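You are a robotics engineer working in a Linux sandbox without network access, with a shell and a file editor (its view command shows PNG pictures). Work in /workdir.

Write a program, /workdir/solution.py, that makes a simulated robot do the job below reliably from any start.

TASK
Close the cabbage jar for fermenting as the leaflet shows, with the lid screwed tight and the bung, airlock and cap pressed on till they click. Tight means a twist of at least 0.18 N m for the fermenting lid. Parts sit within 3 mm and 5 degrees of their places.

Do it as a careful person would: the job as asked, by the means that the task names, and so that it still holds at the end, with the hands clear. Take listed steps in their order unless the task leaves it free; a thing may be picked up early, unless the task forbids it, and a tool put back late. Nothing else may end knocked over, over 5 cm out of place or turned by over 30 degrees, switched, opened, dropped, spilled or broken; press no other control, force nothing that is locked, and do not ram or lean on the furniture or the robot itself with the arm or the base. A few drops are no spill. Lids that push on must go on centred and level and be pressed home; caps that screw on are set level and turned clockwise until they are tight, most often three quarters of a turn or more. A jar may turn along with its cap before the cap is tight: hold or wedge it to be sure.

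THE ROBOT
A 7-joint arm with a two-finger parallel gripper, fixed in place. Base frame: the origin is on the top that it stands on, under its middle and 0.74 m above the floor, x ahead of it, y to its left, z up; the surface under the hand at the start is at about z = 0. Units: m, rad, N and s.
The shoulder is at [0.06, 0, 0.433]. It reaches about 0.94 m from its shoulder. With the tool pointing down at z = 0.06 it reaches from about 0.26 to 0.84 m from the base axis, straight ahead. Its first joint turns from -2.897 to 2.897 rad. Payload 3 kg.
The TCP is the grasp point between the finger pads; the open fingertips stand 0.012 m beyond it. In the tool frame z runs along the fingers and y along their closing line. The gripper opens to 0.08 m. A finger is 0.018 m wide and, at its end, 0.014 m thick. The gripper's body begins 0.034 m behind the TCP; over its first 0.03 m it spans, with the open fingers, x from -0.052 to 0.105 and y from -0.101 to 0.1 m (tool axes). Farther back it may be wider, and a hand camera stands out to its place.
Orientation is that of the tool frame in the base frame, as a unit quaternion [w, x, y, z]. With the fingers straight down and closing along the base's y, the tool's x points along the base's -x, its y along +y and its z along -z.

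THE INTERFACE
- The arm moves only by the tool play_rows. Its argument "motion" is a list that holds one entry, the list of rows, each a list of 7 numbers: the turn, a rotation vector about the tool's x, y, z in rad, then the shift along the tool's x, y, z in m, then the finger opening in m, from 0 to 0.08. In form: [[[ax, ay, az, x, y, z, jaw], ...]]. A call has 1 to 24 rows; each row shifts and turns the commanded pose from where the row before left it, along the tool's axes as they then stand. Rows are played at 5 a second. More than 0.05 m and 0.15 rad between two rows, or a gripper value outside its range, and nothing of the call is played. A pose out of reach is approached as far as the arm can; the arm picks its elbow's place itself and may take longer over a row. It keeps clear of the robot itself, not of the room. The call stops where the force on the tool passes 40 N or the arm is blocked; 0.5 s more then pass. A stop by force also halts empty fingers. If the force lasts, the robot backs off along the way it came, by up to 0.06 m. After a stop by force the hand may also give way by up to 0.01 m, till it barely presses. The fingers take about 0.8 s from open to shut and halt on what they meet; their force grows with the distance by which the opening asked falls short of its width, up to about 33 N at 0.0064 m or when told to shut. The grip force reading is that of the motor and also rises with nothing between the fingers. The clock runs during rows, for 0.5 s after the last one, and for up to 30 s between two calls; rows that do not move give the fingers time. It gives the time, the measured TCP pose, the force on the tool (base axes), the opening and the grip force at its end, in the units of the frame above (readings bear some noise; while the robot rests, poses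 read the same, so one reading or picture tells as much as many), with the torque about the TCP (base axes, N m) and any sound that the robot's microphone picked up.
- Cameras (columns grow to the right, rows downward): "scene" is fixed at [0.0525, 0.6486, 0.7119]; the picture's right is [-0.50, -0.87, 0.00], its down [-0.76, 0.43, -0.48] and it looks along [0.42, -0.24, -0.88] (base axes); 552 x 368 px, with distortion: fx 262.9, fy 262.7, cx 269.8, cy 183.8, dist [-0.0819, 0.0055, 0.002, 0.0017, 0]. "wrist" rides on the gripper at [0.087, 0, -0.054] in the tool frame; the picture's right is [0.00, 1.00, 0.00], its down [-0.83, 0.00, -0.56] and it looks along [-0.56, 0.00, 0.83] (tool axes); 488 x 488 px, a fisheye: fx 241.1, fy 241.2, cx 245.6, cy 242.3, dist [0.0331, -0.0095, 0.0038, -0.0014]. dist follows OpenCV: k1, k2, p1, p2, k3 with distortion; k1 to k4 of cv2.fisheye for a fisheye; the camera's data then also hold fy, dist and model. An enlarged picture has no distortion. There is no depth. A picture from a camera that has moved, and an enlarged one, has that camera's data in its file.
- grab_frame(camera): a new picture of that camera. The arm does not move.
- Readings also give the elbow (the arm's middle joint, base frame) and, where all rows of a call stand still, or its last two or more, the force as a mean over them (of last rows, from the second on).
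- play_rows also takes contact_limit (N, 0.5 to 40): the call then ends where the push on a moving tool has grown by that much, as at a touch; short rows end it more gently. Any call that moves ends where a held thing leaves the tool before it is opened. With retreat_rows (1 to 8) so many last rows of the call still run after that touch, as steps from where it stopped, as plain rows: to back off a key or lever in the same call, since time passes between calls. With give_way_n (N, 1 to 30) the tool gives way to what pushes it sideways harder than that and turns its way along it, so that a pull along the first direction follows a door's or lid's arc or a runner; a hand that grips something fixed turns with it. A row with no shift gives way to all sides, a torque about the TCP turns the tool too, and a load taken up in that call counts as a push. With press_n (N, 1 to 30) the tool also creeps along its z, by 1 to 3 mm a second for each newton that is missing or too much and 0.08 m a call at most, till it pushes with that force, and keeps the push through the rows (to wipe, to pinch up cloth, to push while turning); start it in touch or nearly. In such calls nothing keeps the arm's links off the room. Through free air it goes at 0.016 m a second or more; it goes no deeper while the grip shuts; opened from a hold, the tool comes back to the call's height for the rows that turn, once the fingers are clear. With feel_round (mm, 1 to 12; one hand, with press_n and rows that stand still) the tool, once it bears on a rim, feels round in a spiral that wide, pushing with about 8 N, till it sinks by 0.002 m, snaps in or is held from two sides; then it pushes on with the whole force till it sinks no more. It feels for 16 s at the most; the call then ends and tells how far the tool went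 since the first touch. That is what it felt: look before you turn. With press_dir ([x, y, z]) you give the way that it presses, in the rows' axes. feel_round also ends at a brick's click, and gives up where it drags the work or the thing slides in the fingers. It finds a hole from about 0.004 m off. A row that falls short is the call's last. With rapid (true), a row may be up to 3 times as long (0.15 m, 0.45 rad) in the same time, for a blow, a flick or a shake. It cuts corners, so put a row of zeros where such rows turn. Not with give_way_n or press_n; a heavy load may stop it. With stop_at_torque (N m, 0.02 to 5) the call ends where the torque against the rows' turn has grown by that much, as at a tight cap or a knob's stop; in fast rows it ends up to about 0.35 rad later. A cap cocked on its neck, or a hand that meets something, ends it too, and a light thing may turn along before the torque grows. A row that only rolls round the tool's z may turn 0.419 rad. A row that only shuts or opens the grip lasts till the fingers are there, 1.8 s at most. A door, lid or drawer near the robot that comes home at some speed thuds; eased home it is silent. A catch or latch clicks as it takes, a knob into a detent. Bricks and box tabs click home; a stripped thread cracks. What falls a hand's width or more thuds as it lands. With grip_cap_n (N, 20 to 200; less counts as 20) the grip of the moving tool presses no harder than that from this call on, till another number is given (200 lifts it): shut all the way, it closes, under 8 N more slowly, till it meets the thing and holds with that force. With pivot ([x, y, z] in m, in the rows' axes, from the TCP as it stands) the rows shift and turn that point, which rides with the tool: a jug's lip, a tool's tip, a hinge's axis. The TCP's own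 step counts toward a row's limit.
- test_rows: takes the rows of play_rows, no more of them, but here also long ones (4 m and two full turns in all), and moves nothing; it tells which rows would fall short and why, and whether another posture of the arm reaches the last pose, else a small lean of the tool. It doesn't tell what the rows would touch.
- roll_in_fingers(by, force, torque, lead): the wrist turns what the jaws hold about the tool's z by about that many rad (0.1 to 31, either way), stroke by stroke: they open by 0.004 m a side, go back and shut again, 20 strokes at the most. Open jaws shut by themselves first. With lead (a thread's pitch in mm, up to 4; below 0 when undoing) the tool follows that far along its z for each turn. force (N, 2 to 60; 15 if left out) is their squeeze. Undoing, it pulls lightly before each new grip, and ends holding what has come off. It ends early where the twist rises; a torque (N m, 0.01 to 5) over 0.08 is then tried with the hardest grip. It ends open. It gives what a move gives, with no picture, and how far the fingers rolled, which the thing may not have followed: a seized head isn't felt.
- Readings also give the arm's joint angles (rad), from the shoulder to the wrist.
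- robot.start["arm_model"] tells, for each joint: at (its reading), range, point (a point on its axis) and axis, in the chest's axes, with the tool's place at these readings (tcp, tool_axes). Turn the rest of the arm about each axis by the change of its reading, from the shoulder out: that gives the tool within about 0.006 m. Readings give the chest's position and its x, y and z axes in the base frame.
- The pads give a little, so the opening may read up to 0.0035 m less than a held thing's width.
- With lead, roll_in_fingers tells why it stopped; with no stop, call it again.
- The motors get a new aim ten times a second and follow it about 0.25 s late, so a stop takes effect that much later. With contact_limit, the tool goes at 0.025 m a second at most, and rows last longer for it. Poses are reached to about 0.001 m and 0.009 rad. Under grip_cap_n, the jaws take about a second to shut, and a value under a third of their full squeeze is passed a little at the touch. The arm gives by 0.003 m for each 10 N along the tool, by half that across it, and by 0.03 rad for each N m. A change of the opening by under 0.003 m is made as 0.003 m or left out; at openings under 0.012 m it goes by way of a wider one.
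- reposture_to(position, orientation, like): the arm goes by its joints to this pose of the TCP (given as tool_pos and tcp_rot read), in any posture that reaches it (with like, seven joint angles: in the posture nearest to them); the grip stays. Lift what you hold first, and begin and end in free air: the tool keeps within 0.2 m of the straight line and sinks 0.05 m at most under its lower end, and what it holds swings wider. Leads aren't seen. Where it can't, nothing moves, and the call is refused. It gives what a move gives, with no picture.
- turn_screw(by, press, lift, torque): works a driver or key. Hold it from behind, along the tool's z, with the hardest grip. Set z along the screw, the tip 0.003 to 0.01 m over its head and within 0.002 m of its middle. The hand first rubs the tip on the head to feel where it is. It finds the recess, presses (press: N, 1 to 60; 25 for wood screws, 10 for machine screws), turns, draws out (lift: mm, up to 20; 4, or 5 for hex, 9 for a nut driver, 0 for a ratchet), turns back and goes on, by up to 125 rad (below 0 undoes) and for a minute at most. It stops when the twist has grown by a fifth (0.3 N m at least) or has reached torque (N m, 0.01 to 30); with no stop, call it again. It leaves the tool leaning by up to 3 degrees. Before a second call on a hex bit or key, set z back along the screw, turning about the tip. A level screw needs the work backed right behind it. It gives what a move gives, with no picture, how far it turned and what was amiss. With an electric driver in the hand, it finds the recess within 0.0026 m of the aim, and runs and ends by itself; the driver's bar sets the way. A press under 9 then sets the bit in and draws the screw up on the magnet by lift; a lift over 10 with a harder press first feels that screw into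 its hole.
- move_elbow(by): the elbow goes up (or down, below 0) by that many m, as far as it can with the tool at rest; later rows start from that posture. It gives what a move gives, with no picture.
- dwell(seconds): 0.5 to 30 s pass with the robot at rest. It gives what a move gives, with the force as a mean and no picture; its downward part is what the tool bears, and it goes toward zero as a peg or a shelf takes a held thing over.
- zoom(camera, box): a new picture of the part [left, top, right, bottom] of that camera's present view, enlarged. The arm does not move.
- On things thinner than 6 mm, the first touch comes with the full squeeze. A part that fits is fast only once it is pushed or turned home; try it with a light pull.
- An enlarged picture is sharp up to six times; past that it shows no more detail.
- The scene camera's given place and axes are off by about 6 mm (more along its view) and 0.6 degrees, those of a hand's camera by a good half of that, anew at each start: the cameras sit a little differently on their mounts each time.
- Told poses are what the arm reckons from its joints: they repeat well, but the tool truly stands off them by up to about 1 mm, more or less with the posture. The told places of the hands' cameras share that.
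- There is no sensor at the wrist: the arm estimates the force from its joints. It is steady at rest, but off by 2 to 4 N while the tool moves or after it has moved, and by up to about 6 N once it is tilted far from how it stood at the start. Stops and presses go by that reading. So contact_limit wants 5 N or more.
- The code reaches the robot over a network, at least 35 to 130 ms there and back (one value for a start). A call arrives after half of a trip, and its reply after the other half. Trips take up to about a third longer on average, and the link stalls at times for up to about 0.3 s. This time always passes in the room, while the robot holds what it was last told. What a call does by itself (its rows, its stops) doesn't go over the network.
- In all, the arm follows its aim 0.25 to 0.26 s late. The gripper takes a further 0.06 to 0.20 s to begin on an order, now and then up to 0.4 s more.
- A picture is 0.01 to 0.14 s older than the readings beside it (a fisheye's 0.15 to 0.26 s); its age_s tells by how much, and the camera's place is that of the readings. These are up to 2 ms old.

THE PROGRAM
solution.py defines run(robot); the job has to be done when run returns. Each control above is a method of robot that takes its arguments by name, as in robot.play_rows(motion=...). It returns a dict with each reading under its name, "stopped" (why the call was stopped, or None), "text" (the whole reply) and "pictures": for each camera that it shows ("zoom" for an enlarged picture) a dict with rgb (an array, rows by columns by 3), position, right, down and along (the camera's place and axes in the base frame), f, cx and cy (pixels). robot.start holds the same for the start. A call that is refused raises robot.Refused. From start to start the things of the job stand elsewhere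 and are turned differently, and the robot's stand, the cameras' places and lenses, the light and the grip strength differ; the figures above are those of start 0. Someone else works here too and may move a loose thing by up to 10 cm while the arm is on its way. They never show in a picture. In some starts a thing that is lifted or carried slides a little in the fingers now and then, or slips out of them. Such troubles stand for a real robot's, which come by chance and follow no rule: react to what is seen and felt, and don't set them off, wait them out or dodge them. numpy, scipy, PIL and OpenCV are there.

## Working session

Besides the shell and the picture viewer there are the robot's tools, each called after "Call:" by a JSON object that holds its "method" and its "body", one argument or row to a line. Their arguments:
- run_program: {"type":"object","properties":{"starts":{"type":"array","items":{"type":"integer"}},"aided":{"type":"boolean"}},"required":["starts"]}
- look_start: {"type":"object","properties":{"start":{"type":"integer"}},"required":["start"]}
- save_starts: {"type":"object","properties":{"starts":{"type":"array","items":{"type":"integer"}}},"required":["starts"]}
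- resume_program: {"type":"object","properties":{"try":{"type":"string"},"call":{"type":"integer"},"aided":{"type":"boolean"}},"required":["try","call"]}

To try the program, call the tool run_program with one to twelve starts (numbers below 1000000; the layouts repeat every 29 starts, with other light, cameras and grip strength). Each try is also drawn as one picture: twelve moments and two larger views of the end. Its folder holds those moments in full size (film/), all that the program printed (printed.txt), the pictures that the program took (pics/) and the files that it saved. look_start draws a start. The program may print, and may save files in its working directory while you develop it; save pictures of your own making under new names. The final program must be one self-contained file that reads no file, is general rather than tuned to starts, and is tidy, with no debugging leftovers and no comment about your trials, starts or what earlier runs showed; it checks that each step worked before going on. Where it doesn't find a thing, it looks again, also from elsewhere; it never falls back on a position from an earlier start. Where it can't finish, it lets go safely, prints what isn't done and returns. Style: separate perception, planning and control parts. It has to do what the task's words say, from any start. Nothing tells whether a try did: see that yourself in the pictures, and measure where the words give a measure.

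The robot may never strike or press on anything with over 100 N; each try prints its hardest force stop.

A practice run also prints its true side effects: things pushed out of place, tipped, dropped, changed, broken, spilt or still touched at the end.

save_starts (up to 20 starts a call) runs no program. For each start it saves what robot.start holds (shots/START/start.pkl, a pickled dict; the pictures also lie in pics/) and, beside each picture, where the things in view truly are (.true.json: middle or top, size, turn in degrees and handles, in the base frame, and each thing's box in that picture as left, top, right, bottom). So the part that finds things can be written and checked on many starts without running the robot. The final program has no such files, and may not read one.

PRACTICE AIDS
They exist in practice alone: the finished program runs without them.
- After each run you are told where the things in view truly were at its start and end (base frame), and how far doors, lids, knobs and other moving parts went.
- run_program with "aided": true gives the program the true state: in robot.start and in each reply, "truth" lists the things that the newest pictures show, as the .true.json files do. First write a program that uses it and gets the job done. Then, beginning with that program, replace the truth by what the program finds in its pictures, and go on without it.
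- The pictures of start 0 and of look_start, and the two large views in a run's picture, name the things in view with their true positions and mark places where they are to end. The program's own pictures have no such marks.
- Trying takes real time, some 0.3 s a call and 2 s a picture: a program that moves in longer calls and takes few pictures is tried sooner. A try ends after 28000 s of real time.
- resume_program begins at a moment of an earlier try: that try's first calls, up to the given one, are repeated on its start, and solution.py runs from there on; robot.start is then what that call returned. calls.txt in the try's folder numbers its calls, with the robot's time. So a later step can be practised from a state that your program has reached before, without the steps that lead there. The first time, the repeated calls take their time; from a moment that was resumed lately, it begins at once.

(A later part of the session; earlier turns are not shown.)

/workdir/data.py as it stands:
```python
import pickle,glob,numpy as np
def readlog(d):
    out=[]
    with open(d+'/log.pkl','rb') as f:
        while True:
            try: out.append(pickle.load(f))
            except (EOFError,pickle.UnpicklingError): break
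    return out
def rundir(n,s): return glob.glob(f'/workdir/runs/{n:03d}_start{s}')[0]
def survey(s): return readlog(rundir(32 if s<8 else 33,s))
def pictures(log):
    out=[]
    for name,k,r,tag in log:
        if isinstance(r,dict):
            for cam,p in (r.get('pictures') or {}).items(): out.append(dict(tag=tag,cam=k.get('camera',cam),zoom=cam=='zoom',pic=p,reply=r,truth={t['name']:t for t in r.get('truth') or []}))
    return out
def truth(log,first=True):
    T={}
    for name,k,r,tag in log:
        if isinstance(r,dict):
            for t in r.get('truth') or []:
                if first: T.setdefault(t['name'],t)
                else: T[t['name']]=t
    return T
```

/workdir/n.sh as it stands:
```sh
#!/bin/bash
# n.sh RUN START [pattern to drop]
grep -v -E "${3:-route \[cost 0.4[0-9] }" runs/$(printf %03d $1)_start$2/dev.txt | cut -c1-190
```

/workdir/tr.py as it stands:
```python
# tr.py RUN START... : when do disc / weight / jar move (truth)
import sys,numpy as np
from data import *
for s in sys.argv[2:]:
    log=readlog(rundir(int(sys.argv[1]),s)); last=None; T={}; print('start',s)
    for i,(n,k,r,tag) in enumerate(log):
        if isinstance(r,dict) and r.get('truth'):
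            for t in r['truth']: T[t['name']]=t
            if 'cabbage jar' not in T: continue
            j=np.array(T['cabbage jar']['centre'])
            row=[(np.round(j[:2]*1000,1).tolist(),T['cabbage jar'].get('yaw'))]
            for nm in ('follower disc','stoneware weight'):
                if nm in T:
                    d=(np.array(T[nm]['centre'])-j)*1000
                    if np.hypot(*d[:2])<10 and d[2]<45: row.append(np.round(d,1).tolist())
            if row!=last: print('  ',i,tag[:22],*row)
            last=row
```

```bash
cd /workdir; cat src/21_find.py src/31_plan.py
```

```text
def best(fits, least):
    """The fit with the highest score, if that is at least the given one."""
    return max((fit for fit in fits if fit.score >= least), key=lambda fit: fit.score, default=None)


def find_holder(view):
    """The jar's holder, sought around every patch of shredded cabbage."""
    fits = []
    for place, _ in blobs(view, KRAUT, 0.08, 0.008, wood_around=0):
        for yaw in np.arange(4) * np.pi / 8:
            guess = Pose(flat(place), turn(Z * yaw))
            fits.append(match([view], HOLDER, guess, on_table(0.012, 0.15), screens=GLASS.at(guess)))
    return best([fit for fit in fits if fit.share > 0.25], 0.42)


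def sighting(view, shape, guess, spread, **options):
    """A shape's outline, the pixels where the view shows it, and their weights; or None."""
    fit = match([view], shape, guess, spread, **options)
    if fit.edges < 0.5:
        return None
    outline = Outline(view, shape, fit.pose, options.get("screens", ()))
    offset, contrast = view.find_edges(outline.pixels, outline.normals, 2)
    return outline, outline.pixels + offset[:, None] * outline.normals, np.clip(contrast / 8, 0, 1)


def calibrate(holder, holder_views, open_hand_views):
    """Fits the hand camera's mounting error and the holder's pose together, to the holder from
    different sides and to the finger pads. Returns the holder's pose, or None if they disagree."""
    far = [sighting(view, HOLDER, holder, (0.006, 0.006, 0.004, 0.015, 0.015, 0.03), screens=GLASS.at(holder))
           for view in holder_views]
    near = [sighting(view.unscreened(), OPEN_PADS, view.tool, (0.003, 0.003, 0.005, 0.01, 0.01, 0.01), axes=view.told.R)
            for view in open_hand_views]
    far, near = list(filter(None, far)), list(filter(None, near))
    if len(far) < 2 or not near:
        return None
    spread = np.r_[0.003, 0.003, 0.005, [0.006] * 3, 0.02, 0.02, 0.001, 0.1]

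    def holder_at(state):
        return holder.turned(Z * state[9]) + state[6:9]

    def misses(state, sightings):
        return np.concatenate([
            ((outline.view.project(pose @ outline.points, state[:6]) - seen) * outline.normals).sum(1) * weight
            for outline, seen, weight in sightings
            for pose in [holder_at(state) if sightings is far else outline.view.tool]])

    state = least_squares(lambda s: np.r_[misses(s * spread, far), misses(s * spread, near), 0.5 * s],
                          np.zeros(10), loss="soft_l1", f_scale=0.5).x * spread
    note("calibrated", len(far), len(near), [np.median(abs(misses(state, group))) for group in (far, near)])
    if max(np.median(abs(misses(state, group))) for group in (far, near)) > 0.8:
        return None
    holder_views[0].camera.error = state[:6]
    return holder_at(state)


def resting(part, place, yaw=0.0):
    """The pose of a part that rests on the table with its middle over a place."""
    if part is not AIRLOCK:
        return Pose(flat(place))
    axis = heading(yaw)
    return Pose(flat(place) + Z * part.radius - axis * part.height / 2, turn_between(Z, axis))


def follow(view, part, pose, spread, screens=()):
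    """Finds a part on the table again, within about spread of where it was."""
    yaw_spread = min(0.3, 25 * spread) if pose.lean > 1 else 0
    return match([view], part.shape, pose, on_table(spread, yaw_spread), pivot=part.middle(pose), screens=screens)


def find_part(view, part, screens=()):
    """Every place on the table where the view seems to show the part."""
    area = 0.0022 if part is AIRLOCK else np.pi * (part.radius ** 2 - 0.6 * part.offset ** 2)
    fits = []
    for place, yaw in blobs(view, part.shape.colour, min(part.height / 2, 0.017), area):
        if view.shows(place, screens):
            yaws = (yaw, yaw + np.pi) if part is AIRLOCK else (0,)
            fits.append(best([follow(view, part, resting(part, place, angle), 0.2 * part.radius + 0.004, screens)
                              for angle in yaws], 0.45))
    return [fit for fit in fits if fit and fit.share > 0.4]


def find_block(view):
    """The drying block, sought around every small dark spot that could be one of its holes."""
    fits = []
    for place, _ in blobs(view, SHADOW, 0.022, 0.00015):
        for yaw in np.arange(16) * np.pi / 8:
            guess = Pose(flat(place) + 0.035 * heading(yaw), turn(Z * yaw))
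            fits.append(Matcher([view], BLOCK, guess, on_table(0.001, 0.12), pivot=place).search())
    fits = sorted(fits, key=lambda matcher: -matcher.merit)[:3]
    fits = [matcher.refine().result() for matcher in fits]
    return next((fit.pose for fit in fits if fit.share > 0.6 and fit.edges > 0.9), None)


class TableTop:
    """A plan of the places where some view showed bare wood."""

    CELL, HALF = 0.01, 110

    def __init__(self):
        ticks = np.arange(-self.HALF, self.HALF + 1) * self.CELL
        self.cells = np.stack([*np.meshgrid(ticks, ticks), np.zeros((len(ticks),) * 2)], -1)
        self.wood = np.zeros(self.cells.shape[:2], np.float32)

    def add(self, view):
        self.wood = np.maximum(self.wood, sample(view.likeness(WOOD, 1), view.project(self.cells)))

    def _read(self, plan, points):
        return sample(plan, points[..., :2] / self.CELL + self.HALF)

    def bare(self, points):
        return self._read(self.wood, points)

    def room(self, points):
        """The distance from each point to the nearest place that was not seen bare."""
        return self._read(np.float32(ndimage.distance_transform_edt(self.wood > 0.4) * self.CELL), points)

    def doubt_reader(self):
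        """A function that gives 1 for low points over wide patches that were not seen bare."""
        covered = ndimage.binary_opening(self.wood < 0.4, np.ones((8, 8)))
        plan = ndimage.binary_dilation(covered, iterations=3).astype(np.float32)
        return lambda points: self._read(plan, points) * (points[..., 2] < 0.16)


def find_leaflet(views, table):
    """The leaflet: paper colour on its face, no wood under it, and wood around its foot."""
    across, up = np.meshgrid(np.linspace(-0.19, 0.19, 7), np.linspace(0.05, 0.95, 4))
    face = np.stack([across, 0.0965 * (up - 1), 0.265 * up], -1).reshape(-1, 3)
    ends = [(side * 0.23, y, 0) for side in (-1, 1) for y in (-0.08, -0.04, 0, 0.04)]
    apron = np.r_[[(x, -0.115, 0) for x in across[0]], ends]

    def score(states):
        axes = turn(states[:, 2:] * Z).transpose(0, 2, 1)
        on_face, around = (points @ axes + flat(states)[:, None] for points in (face, apron))
        paper, count = 0, 8
        for view in views:
            pixels = view.project(on_face)
            paper = paper + sample(view.likeness(LEAFLET.colour, 2) - view.likeness(WOOD, 2), pixels).sum(1)
            count = count + view.contains(pixels).sum(1)
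        return 0.5 * paper / count + table.bare(around).mean(1) - table.bare(flat(on_face)).mean(1)

    random = np.random.default_rng(0)
    states = random.uniform((-0.9, -0.9, -np.pi), (0.9, 0.9, np.pi), (150000, 3))
    foot, front = flat(states), 0.13 * heading(states[:, 2] - np.pi / 2)
    states = states[(table.bare(foot + front) > 0.5) & (table.bare(foot + 0.5 * front) < 0.5)]
    for step in 0.03 * 0.6 ** np.arange(6):
        if not len(states):
            return None
        states = states[np.argsort(-score(states))[:20]]
        states = np.r_[states, np.repeat(states, 40, 0) + random.normal(size=(40 * len(states), 3)) * (step, step, 4 * step)]
    state = states[score(states).argmax()]
    guess = Pose(flat(state), turn(Z * state[2]))
    fits = [match([view], LEAFLET, guess, on_table(0.008, 0.03)) for view in views]
    fit = best([fit for fit in fits if fit.share > 0.4], 0.35)
    return fit.pose if fit else guess if score(state[None])[0] > 0.7 else None


def locate(views, part, screens=()):
    """The pose on the table where the views best agree that the part rests, or None."""
    places = []
    for fit in sorted((fit for view in views for fit in find_part(view, part, screens)), key=lambda f: f.pixel):
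        if all(norm(fit.pose.p - other.pose.p) > 0.02 for other in places):
            places.append(fit)
    for fit in places:
        seen = [fit] + [follow(view, part, fit.pose, 0.006, screens) for view in views
                        if view.shows(part.middle(fit.pose), screens)]
        fit.edges, fit.colour = np.average([(other.edges, other.colour) for other in seen], 0,
                                           [other.share / other.pixel for other in seen])
    fit = best(places, 0.48)
    return fit and fit.pose


def find_in_hand(view, part, hold):
    """The tool's pose in the frame of the part that it holds, or None if the part is gone."""
    tool, sway = view.tool, 0.04 if part.offset else 0.01
    fit = match([view], part.shape, tool @ hold.inverse(), (0.003, 0.0005, 0.003, sway, 0.08, sway),
                axes=tool.R, pivot=tool.p)
    note("in hand", part.name, fit, "shift", (tool.local(fit.pose.p) - hold.inverse().p) * 1000, "turn", np.degrees(turn_vector(tool.R.T @ fit.pose.R @ hold.R)))
    return fit.pose.inverse() @ tool if fit.edges > 0.45 else None


def find_on_jar(views, part, seat):
    """The pose of a part at or somewhat above its seat, from views from different sides."""
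    spread = (0.0012, 0.0012, 0.0012, 0.02, 0.02, 0)
    fit = match(views, part.shape, seat, spread)
    note("on jar", part.name, fit, seat.inverse() @ fit.pose)
    if fit.score < 0.6:
        rises = np.arange(0.006, part.mouth - part.seat + 0.006, 0.006)
        fit = best([match(views, part.shape, seat + Z * rise, np.multiply(spread, 3)) for rise in rises],
                   fit.score + 0.08) or fit
        note("on jar, wider", part.name, fit, seat.inverse() @ fit.pose)
    return fit.pose if fit.edges > 0.4 and fit.colour > 0.15 else None


class World:
    """What is known about the things on the table."""

    def __init__(self):
        self.holder = self.neck = self.leaflet = self.block = None
        self.loose, self.last_seen = {}, {}
        self.fitted = {}
        self.table = TableTop()

    def fixtures(self):
        placed = ((LEAFLET, self.leaflet), (BLOCK, self.block), (HOLDER, self.holder))
        return STAND + [solid for shape, pose in placed if pose for solid in shape.at(pose)]

    def jar(self):
        stack = [solid for part, pose in self.fitted.items() for solid in part.shape.at(pose)]
        return GLASS.at(self.holder) + stack if self.holder else []

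    def obstacles(self, but=None):
        return self.fixtures() + [solid for part, pose in self.loose.items() if part is not but
                                  for solid in part.shape.at(pose)]

    def screens(self):
        return self.fixtures() + self.jar()

    def seat(self, part):
        """Where the part belongs: upright, on the axis of the part that carries it."""
        below = self.fitted.get(part.base)
        place = below @ (Z * part.base.height) if below else self.neck.p
        return Pose(place).at_height(part.seat)

    def see_neck(self, views):
        """Measures the jar's own axis; the jar has some play in its holder."""
        guess = Pose(flat(self.holder.p))
        fit = match(views, NECK, guess, (0.001, 0.001, 0.0005, 0, 0, 0))
        note("neck", fit, guess.inverse() @ fit.pose)
        self.neck = fit.pose if fit.edges > 0.35 else self.neck or guess

    def centred(self, part):
        """Whether a part on the jar stands upright on its axis, at most its play too high."""
        pose, seat = self.fitted[part], self.seat(part)
        return norm(flat(pose.p - seat.p)) < part.slack and pose.lean < 0.06 and pose.p[2] - seat.p[2] < part.play

    def study(self, views, wanted):
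        """Takes in wide views: drops what is no longer in its place, and seeks what is missing.
        Returns whether any part turned out to be elsewhere."""
        before = dict(self.loose)
        for view in views:
            self.table.add(view)
            self._verify(view)
        self.leaflet = self.leaflet or find_leaflet(views, self.table)
        for view in views:
            self.block = self.block or find_block(view)
        for part in wanted:
            pose = self.loose.get(part) or locate(views, part, self.screens())
            if pose:
                self.loose[part] = self.last_seen[part] = pose
        return before != self.loose

    def _verify(self, view):
        for part, pose in list(self.loose.items()):
            screens = self.obstacles(but=part) + self.jar()
            if (pose.p[2] < 0.05 and view.pixel_size(pose.p) < 0.0026
                    and Outline(view, part.shape, pose, screens).share > 0.8):
                fit = follow(view, part, pose, 0.003, screens)
                if fit.score < 0.35:
                    note("gone", part.name, fit)
                    del self.loose[part]

    def look_again(self, view, part):
        """The exact pose of a loose part from a close view, or None if it is no longer there."""
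        pose = self.loose.pop(part)
        guesses = [pose] + [pose.turned(Z * np.pi, part.middle(pose))] * bool(pose.lean > 1)
        fits = [follow(view, part, guess, 0.005, self.screens()) for guess in guesses]
        note("close look", part.name, *fits)
        fit = best(fits, 0.4)
        if fit:
            self.loose[part] = fit.pose
        return fit and fit.pose


@dataclass
class Route:
    """A way down to a goal at one orientation: from top, at carrying height, by way of near."""
    goal: Pose
    lead: np.ndarray            # from the goal to near
    opening: float              # of the fingers
    cost: float = 0.0
    twist: float = 0.0          # the hand can turn this far clockwise about the upright at the goal
    direct: bool = True         # a part taken this way can go on the jar without a new grip
    gap: float = 0.0            # between the hand at the goal and the nearest obstacle
    rise: np.ndarray = None     # from near to top
    posture: np.ndarray = None  # the joint angles at top

    @property
    def near(self):
        return self.goal + self.lead

    @property
    def top(self):
        return self.near + self.rise

    def stations(self):
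        """Poses along the way, from the far end of the twist up to the top."""
        return ([self.goal.turned(-Z * self.twist * share) for share in (1, 0.8, 0.6, 0.4, 0.2) if self.twist]
                + [self.goal + self.lead * share for share in (0, 0.33, 0.67, 1)]
                + [self.near + self.rise * share for share in (0.15, 0.3, 0.5, 0.75, 1)])


@functools.lru_cache
def hand_points(opening):
    return np.concatenate([solid.skin(0.012) for solid in HAND_BODY]
                          + [solid.skin(0.005) for solid in fingers(opening)])


def load_points(part, hold):
    """Points on a held part, in the tool frame; hold is the tool's pose in the part's frame."""
    return hold.local(np.concatenate([solid.skin(0.008) for solid in part.shape.solids]))


def clearance(points, solids):
    """The least distance from some points to some solids, counted up to 0.05."""
    middle = (points.min(0) + points.max(0)) / 2
    reach = norm(points - middle).max() + 0.05
    return min([0.05] + [solid.distance(points).min() for solid in solids if solid.distance(middle) < reach])


def slant_of(hold):
    """The tilt of the hand on a part that stands upright; positive with the camera lifted."""
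    return np.arctan2(hold.R[2, 0], -hold.R[2, 2])


def fingertip_drop(tilt):
    return 0.012 * np.cos(tilt) + 0.009 * abs(np.sin(tilt))


YAWS = np.arange(24) * np.pi / 12
TILTS = (0.0, 0.13, -0.13, 0.26, -0.26, 0.39, -0.39, 0.52, -0.52, 0.7, -0.7, 0.85, 1.0)


def standing_grips(part, pose):
    """Grips on an upright part: the tool's pose, the opening on the way, and a cost."""
    for yaw, tilt, offset in itertools.product(YAWS, TILTS, {part.offset, -part.offset}):
        height = max(part.grip, part.floor + fingertip_drop(tilt) + 0.001)
        yield (pose @ Pose(R=turn(Z * yaw)) @ Pose((0, offset, height), hand_down(0.0, tilt)),
               part.width + 0.016, 0.8 * abs(tilt))


def lying_grips(part, pose):
    """Grips on the lying airlock: square across its cup, else askew or from end to end."""
    skin = pose @ np.concatenate([solid.skin(0.003) for solid in part.shape.solids])
    options = [(np.pi, tilt, part.grip, 0.0, 0.0) for tilt in (0.6, 0.7, 0.8, 0.9, 1.0)]
    for yaw, tilt in itertools.product(YAWS, (-0.35, -0.18, 0, 0.18, 0.35, 0.6, 0.85)):
        skew = abs(np.sin(yaw))
        cost = 0.8 * abs(tilt) + 2.5 * skew ** 2
        options += [(yaw, tilt, along, 0.021 * (skew > 0.9), cost + 20 * abs(along - 0.05))
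                    for along in ((0.041, 0.053, 0.065) if skew < 0.8 else (0.05,))]
    for yaw, tilt, along, lift, cost in options:
        height = max(part.radius, fingertip_drop(tilt) + 0.0035 + lift)
        tool = Pose(flat(pose @ (Z * along)) + Z * height, hand_down(bearing(pose.axis) + yaw, tilt))
        x, y, z = tool.local(skin).T
        between = y[(abs(x) < 0.01) & (z < 0.013)]
        if np.ptp(between) < 0.071:
            yield (tool @ Pose(Y * (between.min() + between.max()) / 2),
                   round(min(np.ptp(between) + 0.015, 0.08), 3), cost)


class Planner:
    """Chooses how the hand gets to things without touching anything else."""

    CARRY_HEIGHT = 0.33
    LEAST_GAP = 0.002
    NEW_GRIP_COST = 2.5

    def __init__(self, kinematics, world):
        self.kinematics, self.world, self.hold_costs = kinematics, world, {}

    def routes(self, wishes, avoid, graze=(), load=np.zeros((0, 3))):
        """Yields the routes among wishes that the arm can take, best first.

        Hand and load keep well clear of the solids in avoid; the hand may pass close to graze.
        """
        doubt, passed = self.world.table.doubt_reader(), []
        for route in wishes:
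            points = route.goal @ hand_points(route.opening)
            if points[:, 2].min() < self.LEAST_GAP or clearance(points, graze) < self.LEAST_GAP / 2:
                continue
            route.gap = clearance(points, avoid)
            if route.gap >= self.LEAST_GAP:
                route.cost += 0.016 / (route.gap + 0.003) + 6 * doubt(points).mean()
                passed += self._rises(route, np.r_[hand_points(route.opening), load])
        for route, postures in self._reachable(passed):
            hand = hand_points(route.opening)
            if self._arm_clear(postures) and all(
                    clearance(pose @ np.r_[hand, load], avoid) >= self.LEAST_GAP
                    and clearance(pose @ hand, graze) >= self.LEAST_GAP / 2 for pose in route.stations()):
                yield route

    def _rises(self, route, points):
        """The route with its ways up to carrying height, out or in to where the wrist is at ease."""
        lift = self.CARRY_HEIGHT - (route.near @ points)[:, 2].min()
        if lift <= 0:
            return [replace(route, rise=np.zeros(3))]
        wrist = flat(route.near.p - 0.21 * route.near.axis - self.kinematics.foot)
        shift = np.clip(norm(wrist), 0.345, 0.74) - norm(wrist)
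        ways = [(1, 0)] + [(1.8, 0), (2.2, 0.8), (2.2, -0.8)] * bool(shift > 0.03)
        return [replace(route, cost=route.cost + 0.2 * (stretch - 1),
                        rise=Z * lift + stretch * shift * heading(bearing(wrist) + swing)) for stretch, swing in ways]

    def _reachable(self, routes):
        """The routes that some posture can follow all the way, with those postures, best first."""
        if not routes:
            return []
        swivels = np.repeat((0.0, 0.7, -0.7), len(routes))
        stations = [route.stations() for route in routes] * 3
        places = np.array([[pose.p for pose in poses] for poses in stations])
        axes = np.array([[pose.R for pose in poses] for poses in stations])
        postures = np.zeros((*places.shape[:2], 7))
        alive = np.arange(len(places))
        q = self.kinematics.seeds(places[:, 0], axes[:, 0], swivels)
        for k in range(places.shape[1]):
            solved, reached = self.kinematics.solve(places[alive, k], axes[alive, k], q, 25 if k else 40)
            reached &= (abs(solved - q).max(1) < 0.8) | (k == 0)
            alive, q = alive[reached], solved[reached]
            postures[alive, k] = q
        found = []
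        for i in alive:
            route, path = routes[i % len(routes)], self.kinematics.facing_forward(postures[i])
            slack = self.kinematics.slack(path).min()
            if slack > 0.03:
                cost = route.cost + 0.06 / min(slack, 0.5) + 0.4 * abs(path[:, 2]).max()
                found.append((replace(route, cost=cost, posture=path[-1]), path))
        return sorted(found, key=lambda entry: entry[0].cost)

    def _arm_clear(self, postures):
        """Whether the forearm and wrist keep off the things in the room."""
        joints, axes, _, _ = self.kinematics.chain(postures)
        elbow, wrist, flange = joints[:, 3], joints[:, 4], joints[:, 6]
        solids = [solid for solid in self.world.screens() if solid not in PEDESTAL]
        balls = [(elbow + share * (wrist - elbow), 0.095) for share in (0.25, 0.5, 0.75, 1)]
        balls += [(flange - back * axes[:, 6], 0.065) for back in (0.06, 0.12)]
        return all(np.minimum(distance(solids, centres), centres[:, 2]).min() > radius for centres, radius in balls)

    def transit(self, start, end, points):
        """Hops (pose, posture) from one posture to another that keep points of the tool clear."""
        def gap(q):
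            return clearance(self.kinematics.pose(q) @ points, self.world.screens())

        needed = min(0.025, 0.7 * gap(start), 0.7 * gap(end))
        height = max(self.kinematics.pose(q).p[2] for q in (start, end))
        middle = self.kinematics.pose((start + end) / 2).at_height(height)
        outward = unit(flat(middle.p - self.kinematics.foot))
        for lift, shift in ((0, 0), (0.04, 0), (0.04, 0.1), (0.14, 0.05), (0.1, 0.2)):
            via, reached = self.kinematics.solve(middle.p + Z * lift + outward * shift, middle.R, (start + end) / 2)
            legs = [(start, via[0]), (via[0], end)] if lift else [(start, end)]
            if (reached[0] or not lift) and all(gap(q) > needed for leg in legs for q in np.linspace(*leg, 12)[1:]):
                hops = [q for a, b in legs for q in np.linspace(a, b, 2 + int(abs(b - a)[:6].max() / 1.1))[1:]]
                return [(self.kinematics.pose(q), q) for q in hops]
        return None

    def _outlooks(self, wishes):
        """Routes to poses from which to take a picture, given as (pose, cost)."""
        routes = [Route(pose, np.zeros(3), 0.08, cost) for pose, cost in wishes]
        return self.routes(routes, self.world.obstacles() + self.world.jar())

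    def over_table(self, azimuth, radius, inward=False):
        """Outlooks over a stretch of the table, looking away from the robot or back at it."""
        yaw, tilt = (azimuth + 0.5, -0.1) if inward else (azimuth + np.pi, 0.22)
        place = self.kinematics.foot + Z * 0.4
        return self._outlooks([(Pose(place + heading(azimuth) * (radius + shift), hand_down(yaw + swing, tilt)),
                                10 * abs(shift) + abs(swing))
                               for shift in (0, 0.08, -0.06) for swing in (0, -1.0)])

    def over_jar(self, side):
        """Outlooks that see the jar across a corner of its holder; side counts quarter turns."""
        away = flat(self.world.holder.p - self.kinematics.foot)
        corner = bearing(self.world.holder.R[:, 0]) + np.pi / 4
        corner += np.pi / 2 * np.round(wrap(bearing(-away) + 0.1 - corner) / (np.pi / 2))
        place = self.world.holder.p + Z * (self.CARRY_HEIGHT + 0.013)
        return self._outlooks([(Pose(place + unit(away) * shift, hand_down(corner + side * np.pi / 2)), 12 * shift)
                               for shift in np.arange(0, 0.17, 0.02)])

    def to_jar(self, part, hold):
        """Routes that bring a held part to its seat."""
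        seat = self.world.seat(part) + Z * part.drop
        lead = Z * (part.mouth + 0.016 - seat.p[2])
        for twist in part.twist:
            wishes = [Route(seat @ Pose(R=turn(Z * yaw)) @ hold, lead, part.width + part.ease, twist=twist)
                      for yaw in YAWS]
            yield from self.routes(wishes, self.world.obstacles(but=part), self.world.jar(), load_points(part, hold))

    def to_part(self, part, pose, direct_only=False):
        """Routes to grip a loose part, best those that let it go straight on the jar."""
        wishes, screens = [], self.world.screens()
        for goal, opening, cost in (lying_grips if pose.lean > 1 else standing_grips)(part, pose):
            hold_cost = self._hold_cost(part, pose.inverse() @ goal)
            route = Route(goal, -0.055 * goal.axis, opening, cost + hold_cost, direct=hold_cost < self.NEW_GRIP_COST)
            if route.direct or not direct_only:
                eye = route.near @ CAMERA.p
                route.cost += 1.5 * any(solid.hides(part.middle(pose), eye) for solid in screens)
                wishes.append(route)
        avoid, graze = self.world.obstacles(but=part), part.shape.at(pose)
        (graze if pose.p[2] > 0.05 else avoid).extend(self.world.jar())
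        return self.routes(wishes, avoid, graze)

    def _hold_cost(self, part, hold):
        """How awkward it is to put a part on the jar when it is held this way."""
        off_best = abs(slant_of(hold) - part.slant)
        if abs(hold.R[2, 1]) > 0.05 or off_best > (0.25 if part.slant else 0.45) or hold.p[2] < part.grip - 0.002:
            return self.NEW_GRIP_COST
        kind = part, round(slant_of(hold), 2)
        if kind not in self.hold_costs:
            route = next(self.to_jar(part, hold), None)
            self.hold_costs[kind] = (min(4 * off_best + 0.5 * route.cost, self.NEW_GRIP_COST - 0.5) if route
                                     else self.NEW_GRIP_COST)
        return self.hold_costs[kind]

    def to_fitted(self, part, pose):
        """Routes to take a new grip from above on a part that stands on the jar."""
        lead = Z * max(0.045, part.mouth + 0.016 - part.seat)
        for twist in part.twist:
            wishes = [Route(goal, lead, part.width + part.ease, 5 * cost, twist)
                      for goal, _, cost in standing_grips(part, pose) if goal.lean > np.pi - 0.45]
            yield from self.routes(wishes, self.world.obstacles(but=part), self.world.jar())

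    def to_table(self, part, rest, hold, opening):
        """Routes that set a held part down on bare wood, the way up that the pose rest has it,
        at a place where it can then be gripped for the jar."""
        others = self.world.obstacles(but=part) + self.world.jar()
        spots = np.array([flat(self.world.holder.p) + reach * heading(yaw)
                          for reach in (0.17, 0.22, 0.27, 0.32) for yaw in YAWS])
        room = np.minimum(self.world.table.room(spots) + 0.03, distance(others, spots + Z * 0.02))
        costs = 8 * abs(norm(spots - self.kinematics.foot) - 0.5) - 20 * np.minimum(room, 0.14)
        for spot in spots[[i for i in np.argsort(costs) if room[i] > part.radius + 0.04][:6]]:
            poses = [Pose(spot, turn(Z * yaw)) @ (rest + -flat(part.middle(rest))) for yaw in YAWS]
            wishes = [Route(pose @ hold, Z * 0.03, opening) for pose in poses]
            found = []
            for route in self.routes(wishes, others, (), load_points(part, hold)):
                if all(route.goal is not other.goal for other, _ in found):
                    found.append((route, next(self.to_part(part, route.goal @ hold.inverse(), True), None)))
                if found and rest.lean < 1:
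                    break
            found = [(route.cost + again.cost, route) for route, again in found if again]
            yield from (route for _, route in sorted(found, key=lambda entry: entry[0])[:3])
```

```bash
cd /workdir; ./n.sh 046 4 "route|correction|fit |test_rows" | cut -c1-220 | head -80; python tr.py 046 0 1 2 3 5 | cut -c1-200 | head -70
```

```text
start 0
   0  ([255.0, 460.0], -90.0)
   52 at mouth [0.28 -0.32 5 ([255.0, 460.0], -90.0) [0.0, -1.0, 41.0]
   108 at mouth [-0.4 0.55 50 ([255.0, 460.0], -90.0) [0.0, -1.0, 41.0] [0.0, -1.0, 41.0]
   109 lowered [-0.4 -0.55 0. ([255.0, 460.0], -90.0) [0.0, -1.0, 40.0] [0.0, -1.0, 40.0]
   142 at mouth [-0.12 -0.58  ([255.0, 460.0], -90.0) [0.0, 0.0, 40.0] [0.0, -1.0, 40.0]
   185 twist 2.502 ([255.0, 460.0], -90.0) [0.0, 0.0, 40.0] [0.0, 0.0, 40.0]
   186 twist 2.502 ([255.0, 460.0], -90.0) [0.0, 0.0, 40.0] [0.0, -1.0, 40.0]
   199 twist 2.506 ([255.0, 460.0], -95.0) [0.0, 0.0, 40.0] [0.0, -1.0, 40.0]
start 1
   0  ([435.0, 216.0], -135.0)
   50 at mouth [0.18 0.15 55 ([435.0, 216.0], -135.0) [0.0, 0.0, 41.0]
   84 at mouth [-0.27 -0.05  ([435.0, 216.0], -135.0) [0.0, 0.0, 41.0] [0.0, 0.0, 40.0]
   85 lowered [0.13 -0.45 -0 ([435.0, 216.0], -135.0) [0.0, 0.0, 40.0] [0.0, 0.0, 40.0]
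   181 twist 2.509 ([435.0, 216.0], -140.0) [0.0, 0.0, 40.0] [0.0, 0.0, 40.0]
   245 at mouth [0.07 -0.01 1 ([435.0, 216.0], -140.0) [0.0, 0.0, 40.0] [0.0, -1.0, 40.0]
   253 at mouth [-0.08 -0.12  ([435.0, 216.0], -140.0) [0.0, -1.0, 40.0] [0.0, -1.0, 40.0]
   254 lowered [1.02 0.47 6.7 ([435.0, 216.0], -140.0) [0.0, -1.0, 40.0] [-1.0, -1.0, 40.0]
   277 at mouth [0.06 0.04 11 ([435.0, 216.0], -140.0) [0.0, -1.0, 40.0] [0.0, -1.0, 40.0]
   285 at mouth [0.07 0.34 12 ([435.0, 216.0], -140.0) [0.0, -1.0, 40.0] [-1.0, -1.0, 40.0]
   300 pressed 10 ([435.0, 216.0], -140.0) [0.0, -1.0, 40.0] [0.0, -1.0, 40.0]
   301 light grip 0.0247 ([435.0, 216.0], -140.0) [0.0, -1.0, 40.0] [-1.0, -1.0, 40.0]
   302 turned 0.22 ([435.0, 216.0], -140.0) [-1.0, -1.0, 41.0] [-1.0, -1.0, 40.0]
   303 turned 0.44 ([435.0, 216.0], -140.0) [-1.0, -1.0, 40.0] [-1.0, -1.0, 40.0]
   423 pressed 15 ([435.0, 216.0], -140.0) [0.0, -1.0, 40.0] [-1.0, -1.0, 40.0]
   424 pressed 20 ([435.0, 216.0], -140.0) [0.0, 0.0, 40.0] [-1.0, -1.0, 40.0]
start 2
   0  ([364.0, 4.0], -135.0)
   50 at mouth [0.33 0.22 55 ([364.0, 4.0], -135.0) [1.0, -1.0, 41.0]
   84 at mouth [0.06 0.52 50 ([364.0, 4.0], -135.0) [1.0, -1.0, 41.0] [1.0, -2.0, 41.0]
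   85 lowered [0.76 -0.08 0. ([364.0, 4.0], -135.0) [1.0, -1.0, 40.0] [1.0, -2.0, 40.0]
   164 lowered [-0.15 0.32 7. ([365.0, 3.0], -136.0) [0.0, 0.0, 40.0] [1.0, -1.0, 40.0]
   189 twist 2.496 ([365.0, 3.0], -136.0) [1.0, 0.0, 40.0] [1.0, -1.0, 40.0]
   195 twist 0.5773 ([364.0, 4.0], -140.0) [1.0, -1.0, 40.0] [1.0, -2.0, 40.0]
   196 twist 1.821 ([364.0, 4.0], -139.0) [1.0, -1.0, 40.0] [1.0, -2.0, 40.0]
   199 twist 1.821 ([364.0, 3.0], -139.0) [2.0, -1.0, 40.0] [2.0, -1.0, 40.0]
   200 twist 1.821 ([364.0, 4.0], -140.0) [1.0, -2.0, 40.0] [2.0, -2.0, 40.0]
   201 twist 0.2497 ([364.0, 4.0], -140.0) [1.0, -1.0, 40.0] [2.0, -2.0, 40.0]
   235 at mouth [0.31 -0.39 1 ([364.0, 3.0], -134.0) [4.0, 0.0, 40.0] [4.0, -1.0, 40.0]
   254 turned 0.66 ([365.0, 3.0], -134.0) [3.0, 0.0, 40.0] [3.0, -1.0, 40.0]
   313 correction 0.0001029 ([365.0, 3.0], -134.0) [3.0, 0.0, 40.0] [4.0, -1.0, 40.0]
   314 correction 0.0001029 ([365.0, 3.0], -134.0) [3.0, 0.0, 40.0] [3.0, -1.0, 40.0]
   325 correction 0.0001381 ([365.0, 3.0], -134.0) [3.0, 0.0, 40.0] [4.0, -1.0, 40.0]
start 3
   0  ([506.0, 145.0], -135.0)
   50 at mouth [0.27 -0.13 5 ([506.0, 145.0], -135.0) [-1.0, 0.0, 41.0]
   85 at mouth [-0.18 -0.27  ([506.0, 145.0], -135.0) [-1.0, 0.0, 41.0] [0.0, 0.0, 41.0]
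   86 lowered [0.32 0.63 0.3 ([506.0, 145.0], -135.0) [-1.0, -1.0, 40.0] [0.0, 0.0, 40.0]
   188 at mouth [-0.06 0.16 2 ([506.0, 145.0], -135.0) [-1.0, 0.0, 40.0] [0.0, 0.0, 40.0]
   206 twist 2.506 ([506.0, 145.0], -135.0) [0.0, 0.0, 40.0] [0.0, 0.0, 40.0]
   215 twist 2.492 ([506.0, 145.0], -140.0) [-1.0, 0.0, 40.0] [0.0, 0.0, 40.0]
start 5
   0  ([110.0, -400.0], 135.0)
   68 at mouth [-0.46 0.57 5 ([110.0, -400.0], 135.0) [-1.0, 1.0, 41.0]
   102 at mouth [0.14 -0.62 5 ([110.0, -400.0], 135.0) [-1.0, 1.0, 41.0] [0.0, 0.0, 41.0]
   103 lowered [0.54 -0.52 0. ([110.0, -400.0], 135.0) [-1.0, 0.0, 40.0] [0.0, 0.0, 40.0]
   191 lowered [0.56 0.26 7.7 ([110.0, -400.0], 135.0) [-1.0, 0.0, 41.0] [0.0, -1.0, 40.0]
   193 twist 2.492 ([110.0, -400.0], 135.0) [-1.0, 0.0, 40.0] [0.0, -1.0, 40.0]
   198 twist 2.492 ([110.0, -400.0], 134.0) [0.0, 0.0, 41.0] [0.0, -1.0, 40.0]
   200 twist 2.49 ([110.0, -400.0], 134.0) [0.0, 0.0, 40.0] [0.0, -1.0, 40.0]
   204 twist 2.49 ([109.0, -400.0], 134.0) [-2.0, -1.0, 41.0] [-1.0, -2.0, 40.0]
   205 twist 2.49 ([110.0, -400.0], 134.0) [-2.0, -1.0, 40.0] [-2.0, -2.0, 40.0]
   212 twist 2.497 ([109.0, -400.0], 134.0) [-2.0, -1.0, 40.0] [-1.0, -2.0, 40.0]
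   213 twist 2.497 ([110.0, -400.0], 137.0) [-3.0, -1.0, 40.0] [-2.0, -2.0, 40.0]
   220 twist 2.133 ([109.0, -400.0], 133.0) [-2.0, -1.0, 40.0] [-2.0, -1.0, 40.0]
   225 twist 0.3692 ([110.0, -400.0], 130.0) [-3.0, 0.0, 40.0] [-2.0, -1.0, 40.0]grep: runs/038_start4/dev.txt: No such file or directory
```

```bash
cd /workdir; cat n.sh; ls runs | tail -20; ls runs/046_start4 | head; cat lg.py | head -40
```

```text
#!/bin/bash
# n.sh RUN START [pattern to drop]
grep -v -E "${3:-route \[cost 0.4[0-9] }" runs/$(printf %03d $1)_start$2/dev.txt | cut -c1-190
036_start13
037_start13
037_start14
038_start13
039_start0
039_start13
039_start14
039_start9
040_start14
041_start14
042_start14
043_start13
044_start14
045_start14
046_start0
046_start1
046_start2
046_start3
046_start4
046_start5
calls.txt
ckpt_disc.pkl
ckpt_disc.pkl.meta
ckpt_lid.pkl
ckpt_lid.pkl.meta
ckpt_seal.pkl
ckpt_seal.pkl.meta
ckpt_weight.pkl
ckpt_weight.pkl.meta
dev.txt
import sys,numpy as np
from data import *
log=readlog(rundir(int(sys.argv[1]),sys.argv[2]))
for spec in sys.argv[3:]:
    lo,hi=map(int,(spec+'-'+spec).split('-')[:2])
    for i in range(lo,min(hi+1,len(log))):
        n,k,r,t=log[i]; kk={a:(np.round(b,3).tolist() if isinstance(b,list) else b) for a,b in k.items() if a not in('motion','orientation','press_dir')}
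        if 'motion' in k: m=np.array(k['motion'][0]); kk['rows']=len(m); kk['sum']=np.round(m[:,:6].sum(0),4).tolist(); kk['jaw']=round(m[-1,6],4)
        if not isinstance(r,dict): print(i,n,kk,r); continue
        print(i,n,kk,'->',*[r.get(a) for a in('tool_pos','opening','wrist_force','torque','heard','stopped') if r.get(a) is not None], np.round(r['joint angles'],2) if 'joint angles' in r and '-q' in sys.argv[0:1]+[__import__('os').environ.get('Q','')] else '', r['text'][:200] if n=='test_rows' else '')
```

```bash
cd /workdir; ./n.sh 46 4 "route|correction|test_rows" | sed -n '/===== lid/,$p' | head -60; cat runs/046_start4/printed.txt | cut -c1-250 | tail -20
```

```text
  . 129 ===== lid
  . 137 close look lid <e0.87 c0.68 s1.00>
  . 141 gripped lid 0.0439 27.7 [-0.0007 0.0004 0.0002]
  . 149 in hand lid <e0.83 c0.55 s0.90> shift [-1.04 0.24 -0.46] turn [0.033 -0.0022 -0.0001]
  . 153 at mouth [-0.06 -0.55 23.78] 0.002805
  . 154 lowered [-0.26 -1.95 7.08] [6.0, -5.5, 0.4] False
  . 155 twist 0.2263 True [0.26 0.26 0.18] [0.09, -0.44, -0.15]
  . 161 twist 0.3209 True [0.26 0.26 0.18] [0.3, 0.24, 0.09]
  . 170 on jar lid <e0.27 c0.20 s1.00> (-0.7 -1.5 0.9 | -1.3 -0.5 57.3)
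  . 170 on jar, wider lid <e0.90 c0.80 s1.00> (-0.4 -4.3 9.6 | -0.5 -0.1 57.3)
lid: the lid does not sit right
  . 179 gripped lid 0.0431 27.8 [0.0001 -0.0016 -0.0002]
lid: the hand did not get where it was sent (stopped in row 4: the force on the tool passed its limit at 58 N (the readings are from after the stop); the commanded pose is now the measured o
  . 198 close look lid <e0.62 c0.81 s0.96>
  . 202 gripped lid 0.0445 27.5 [0.0003 -0.001 0.0001]
  . 210 in hand lid <e0.89 c0.64 s0.89> shift [1.27 0.25 -0.72] turn [-0.04 1.86 -0]
lid: the hand did not get where it was sent (stopped in row 1: the force on the tool passed its limit at 57 N (the readings are from after the stop); the commanded pose is now the measured o
lid: the hand did not get where it was sent (stopped in row 9: the force on the tool passed its limit at 72 N (the readings are from after the stop); the commanded pose is now the measured o
lid: the hand did not get where it was sent (stopped in row 9: the force on the tool passed its limit at 103 N (the readings are from after the stop); the commanded pose is now the measured 
Stopped: the lid could not be put on. Not done: lid, bung, airlock, bell, cap.
While letting go: the hand did not get where it was sent (stopped in row 9: the force on the tool passed its limit at 150 N (the readings are from after the stop); the commanded pose is now 
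While letting go: the hand did not get where it was sent (stopped in row 9: the force on the tool passed its limit at 106 N (the readings are from after the stop); the commanded pose is now 
  . 231 cpu 32.9
lid: the hand did not get where it was sent (stopped in row 1: the force on the tool passed its limit at 57 N 
lid: the hand did not get where it was sent (stopped in row 9: the force on the tool passed its limit at 72 N 
lid: the hand did not get where it was sent (stopped in row 9: the force on the tool passed its limit at 103 N
Stopped: the lid could not be put on. Not done: lid, bung, airlock, bell, cap.
While letting go: the hand did not get where it was sent (stopped in row 9: the force on the tool passed its l
While letting go: the hand did not get where it was sent (stopped in row 9: the force on the tool passed its l
```

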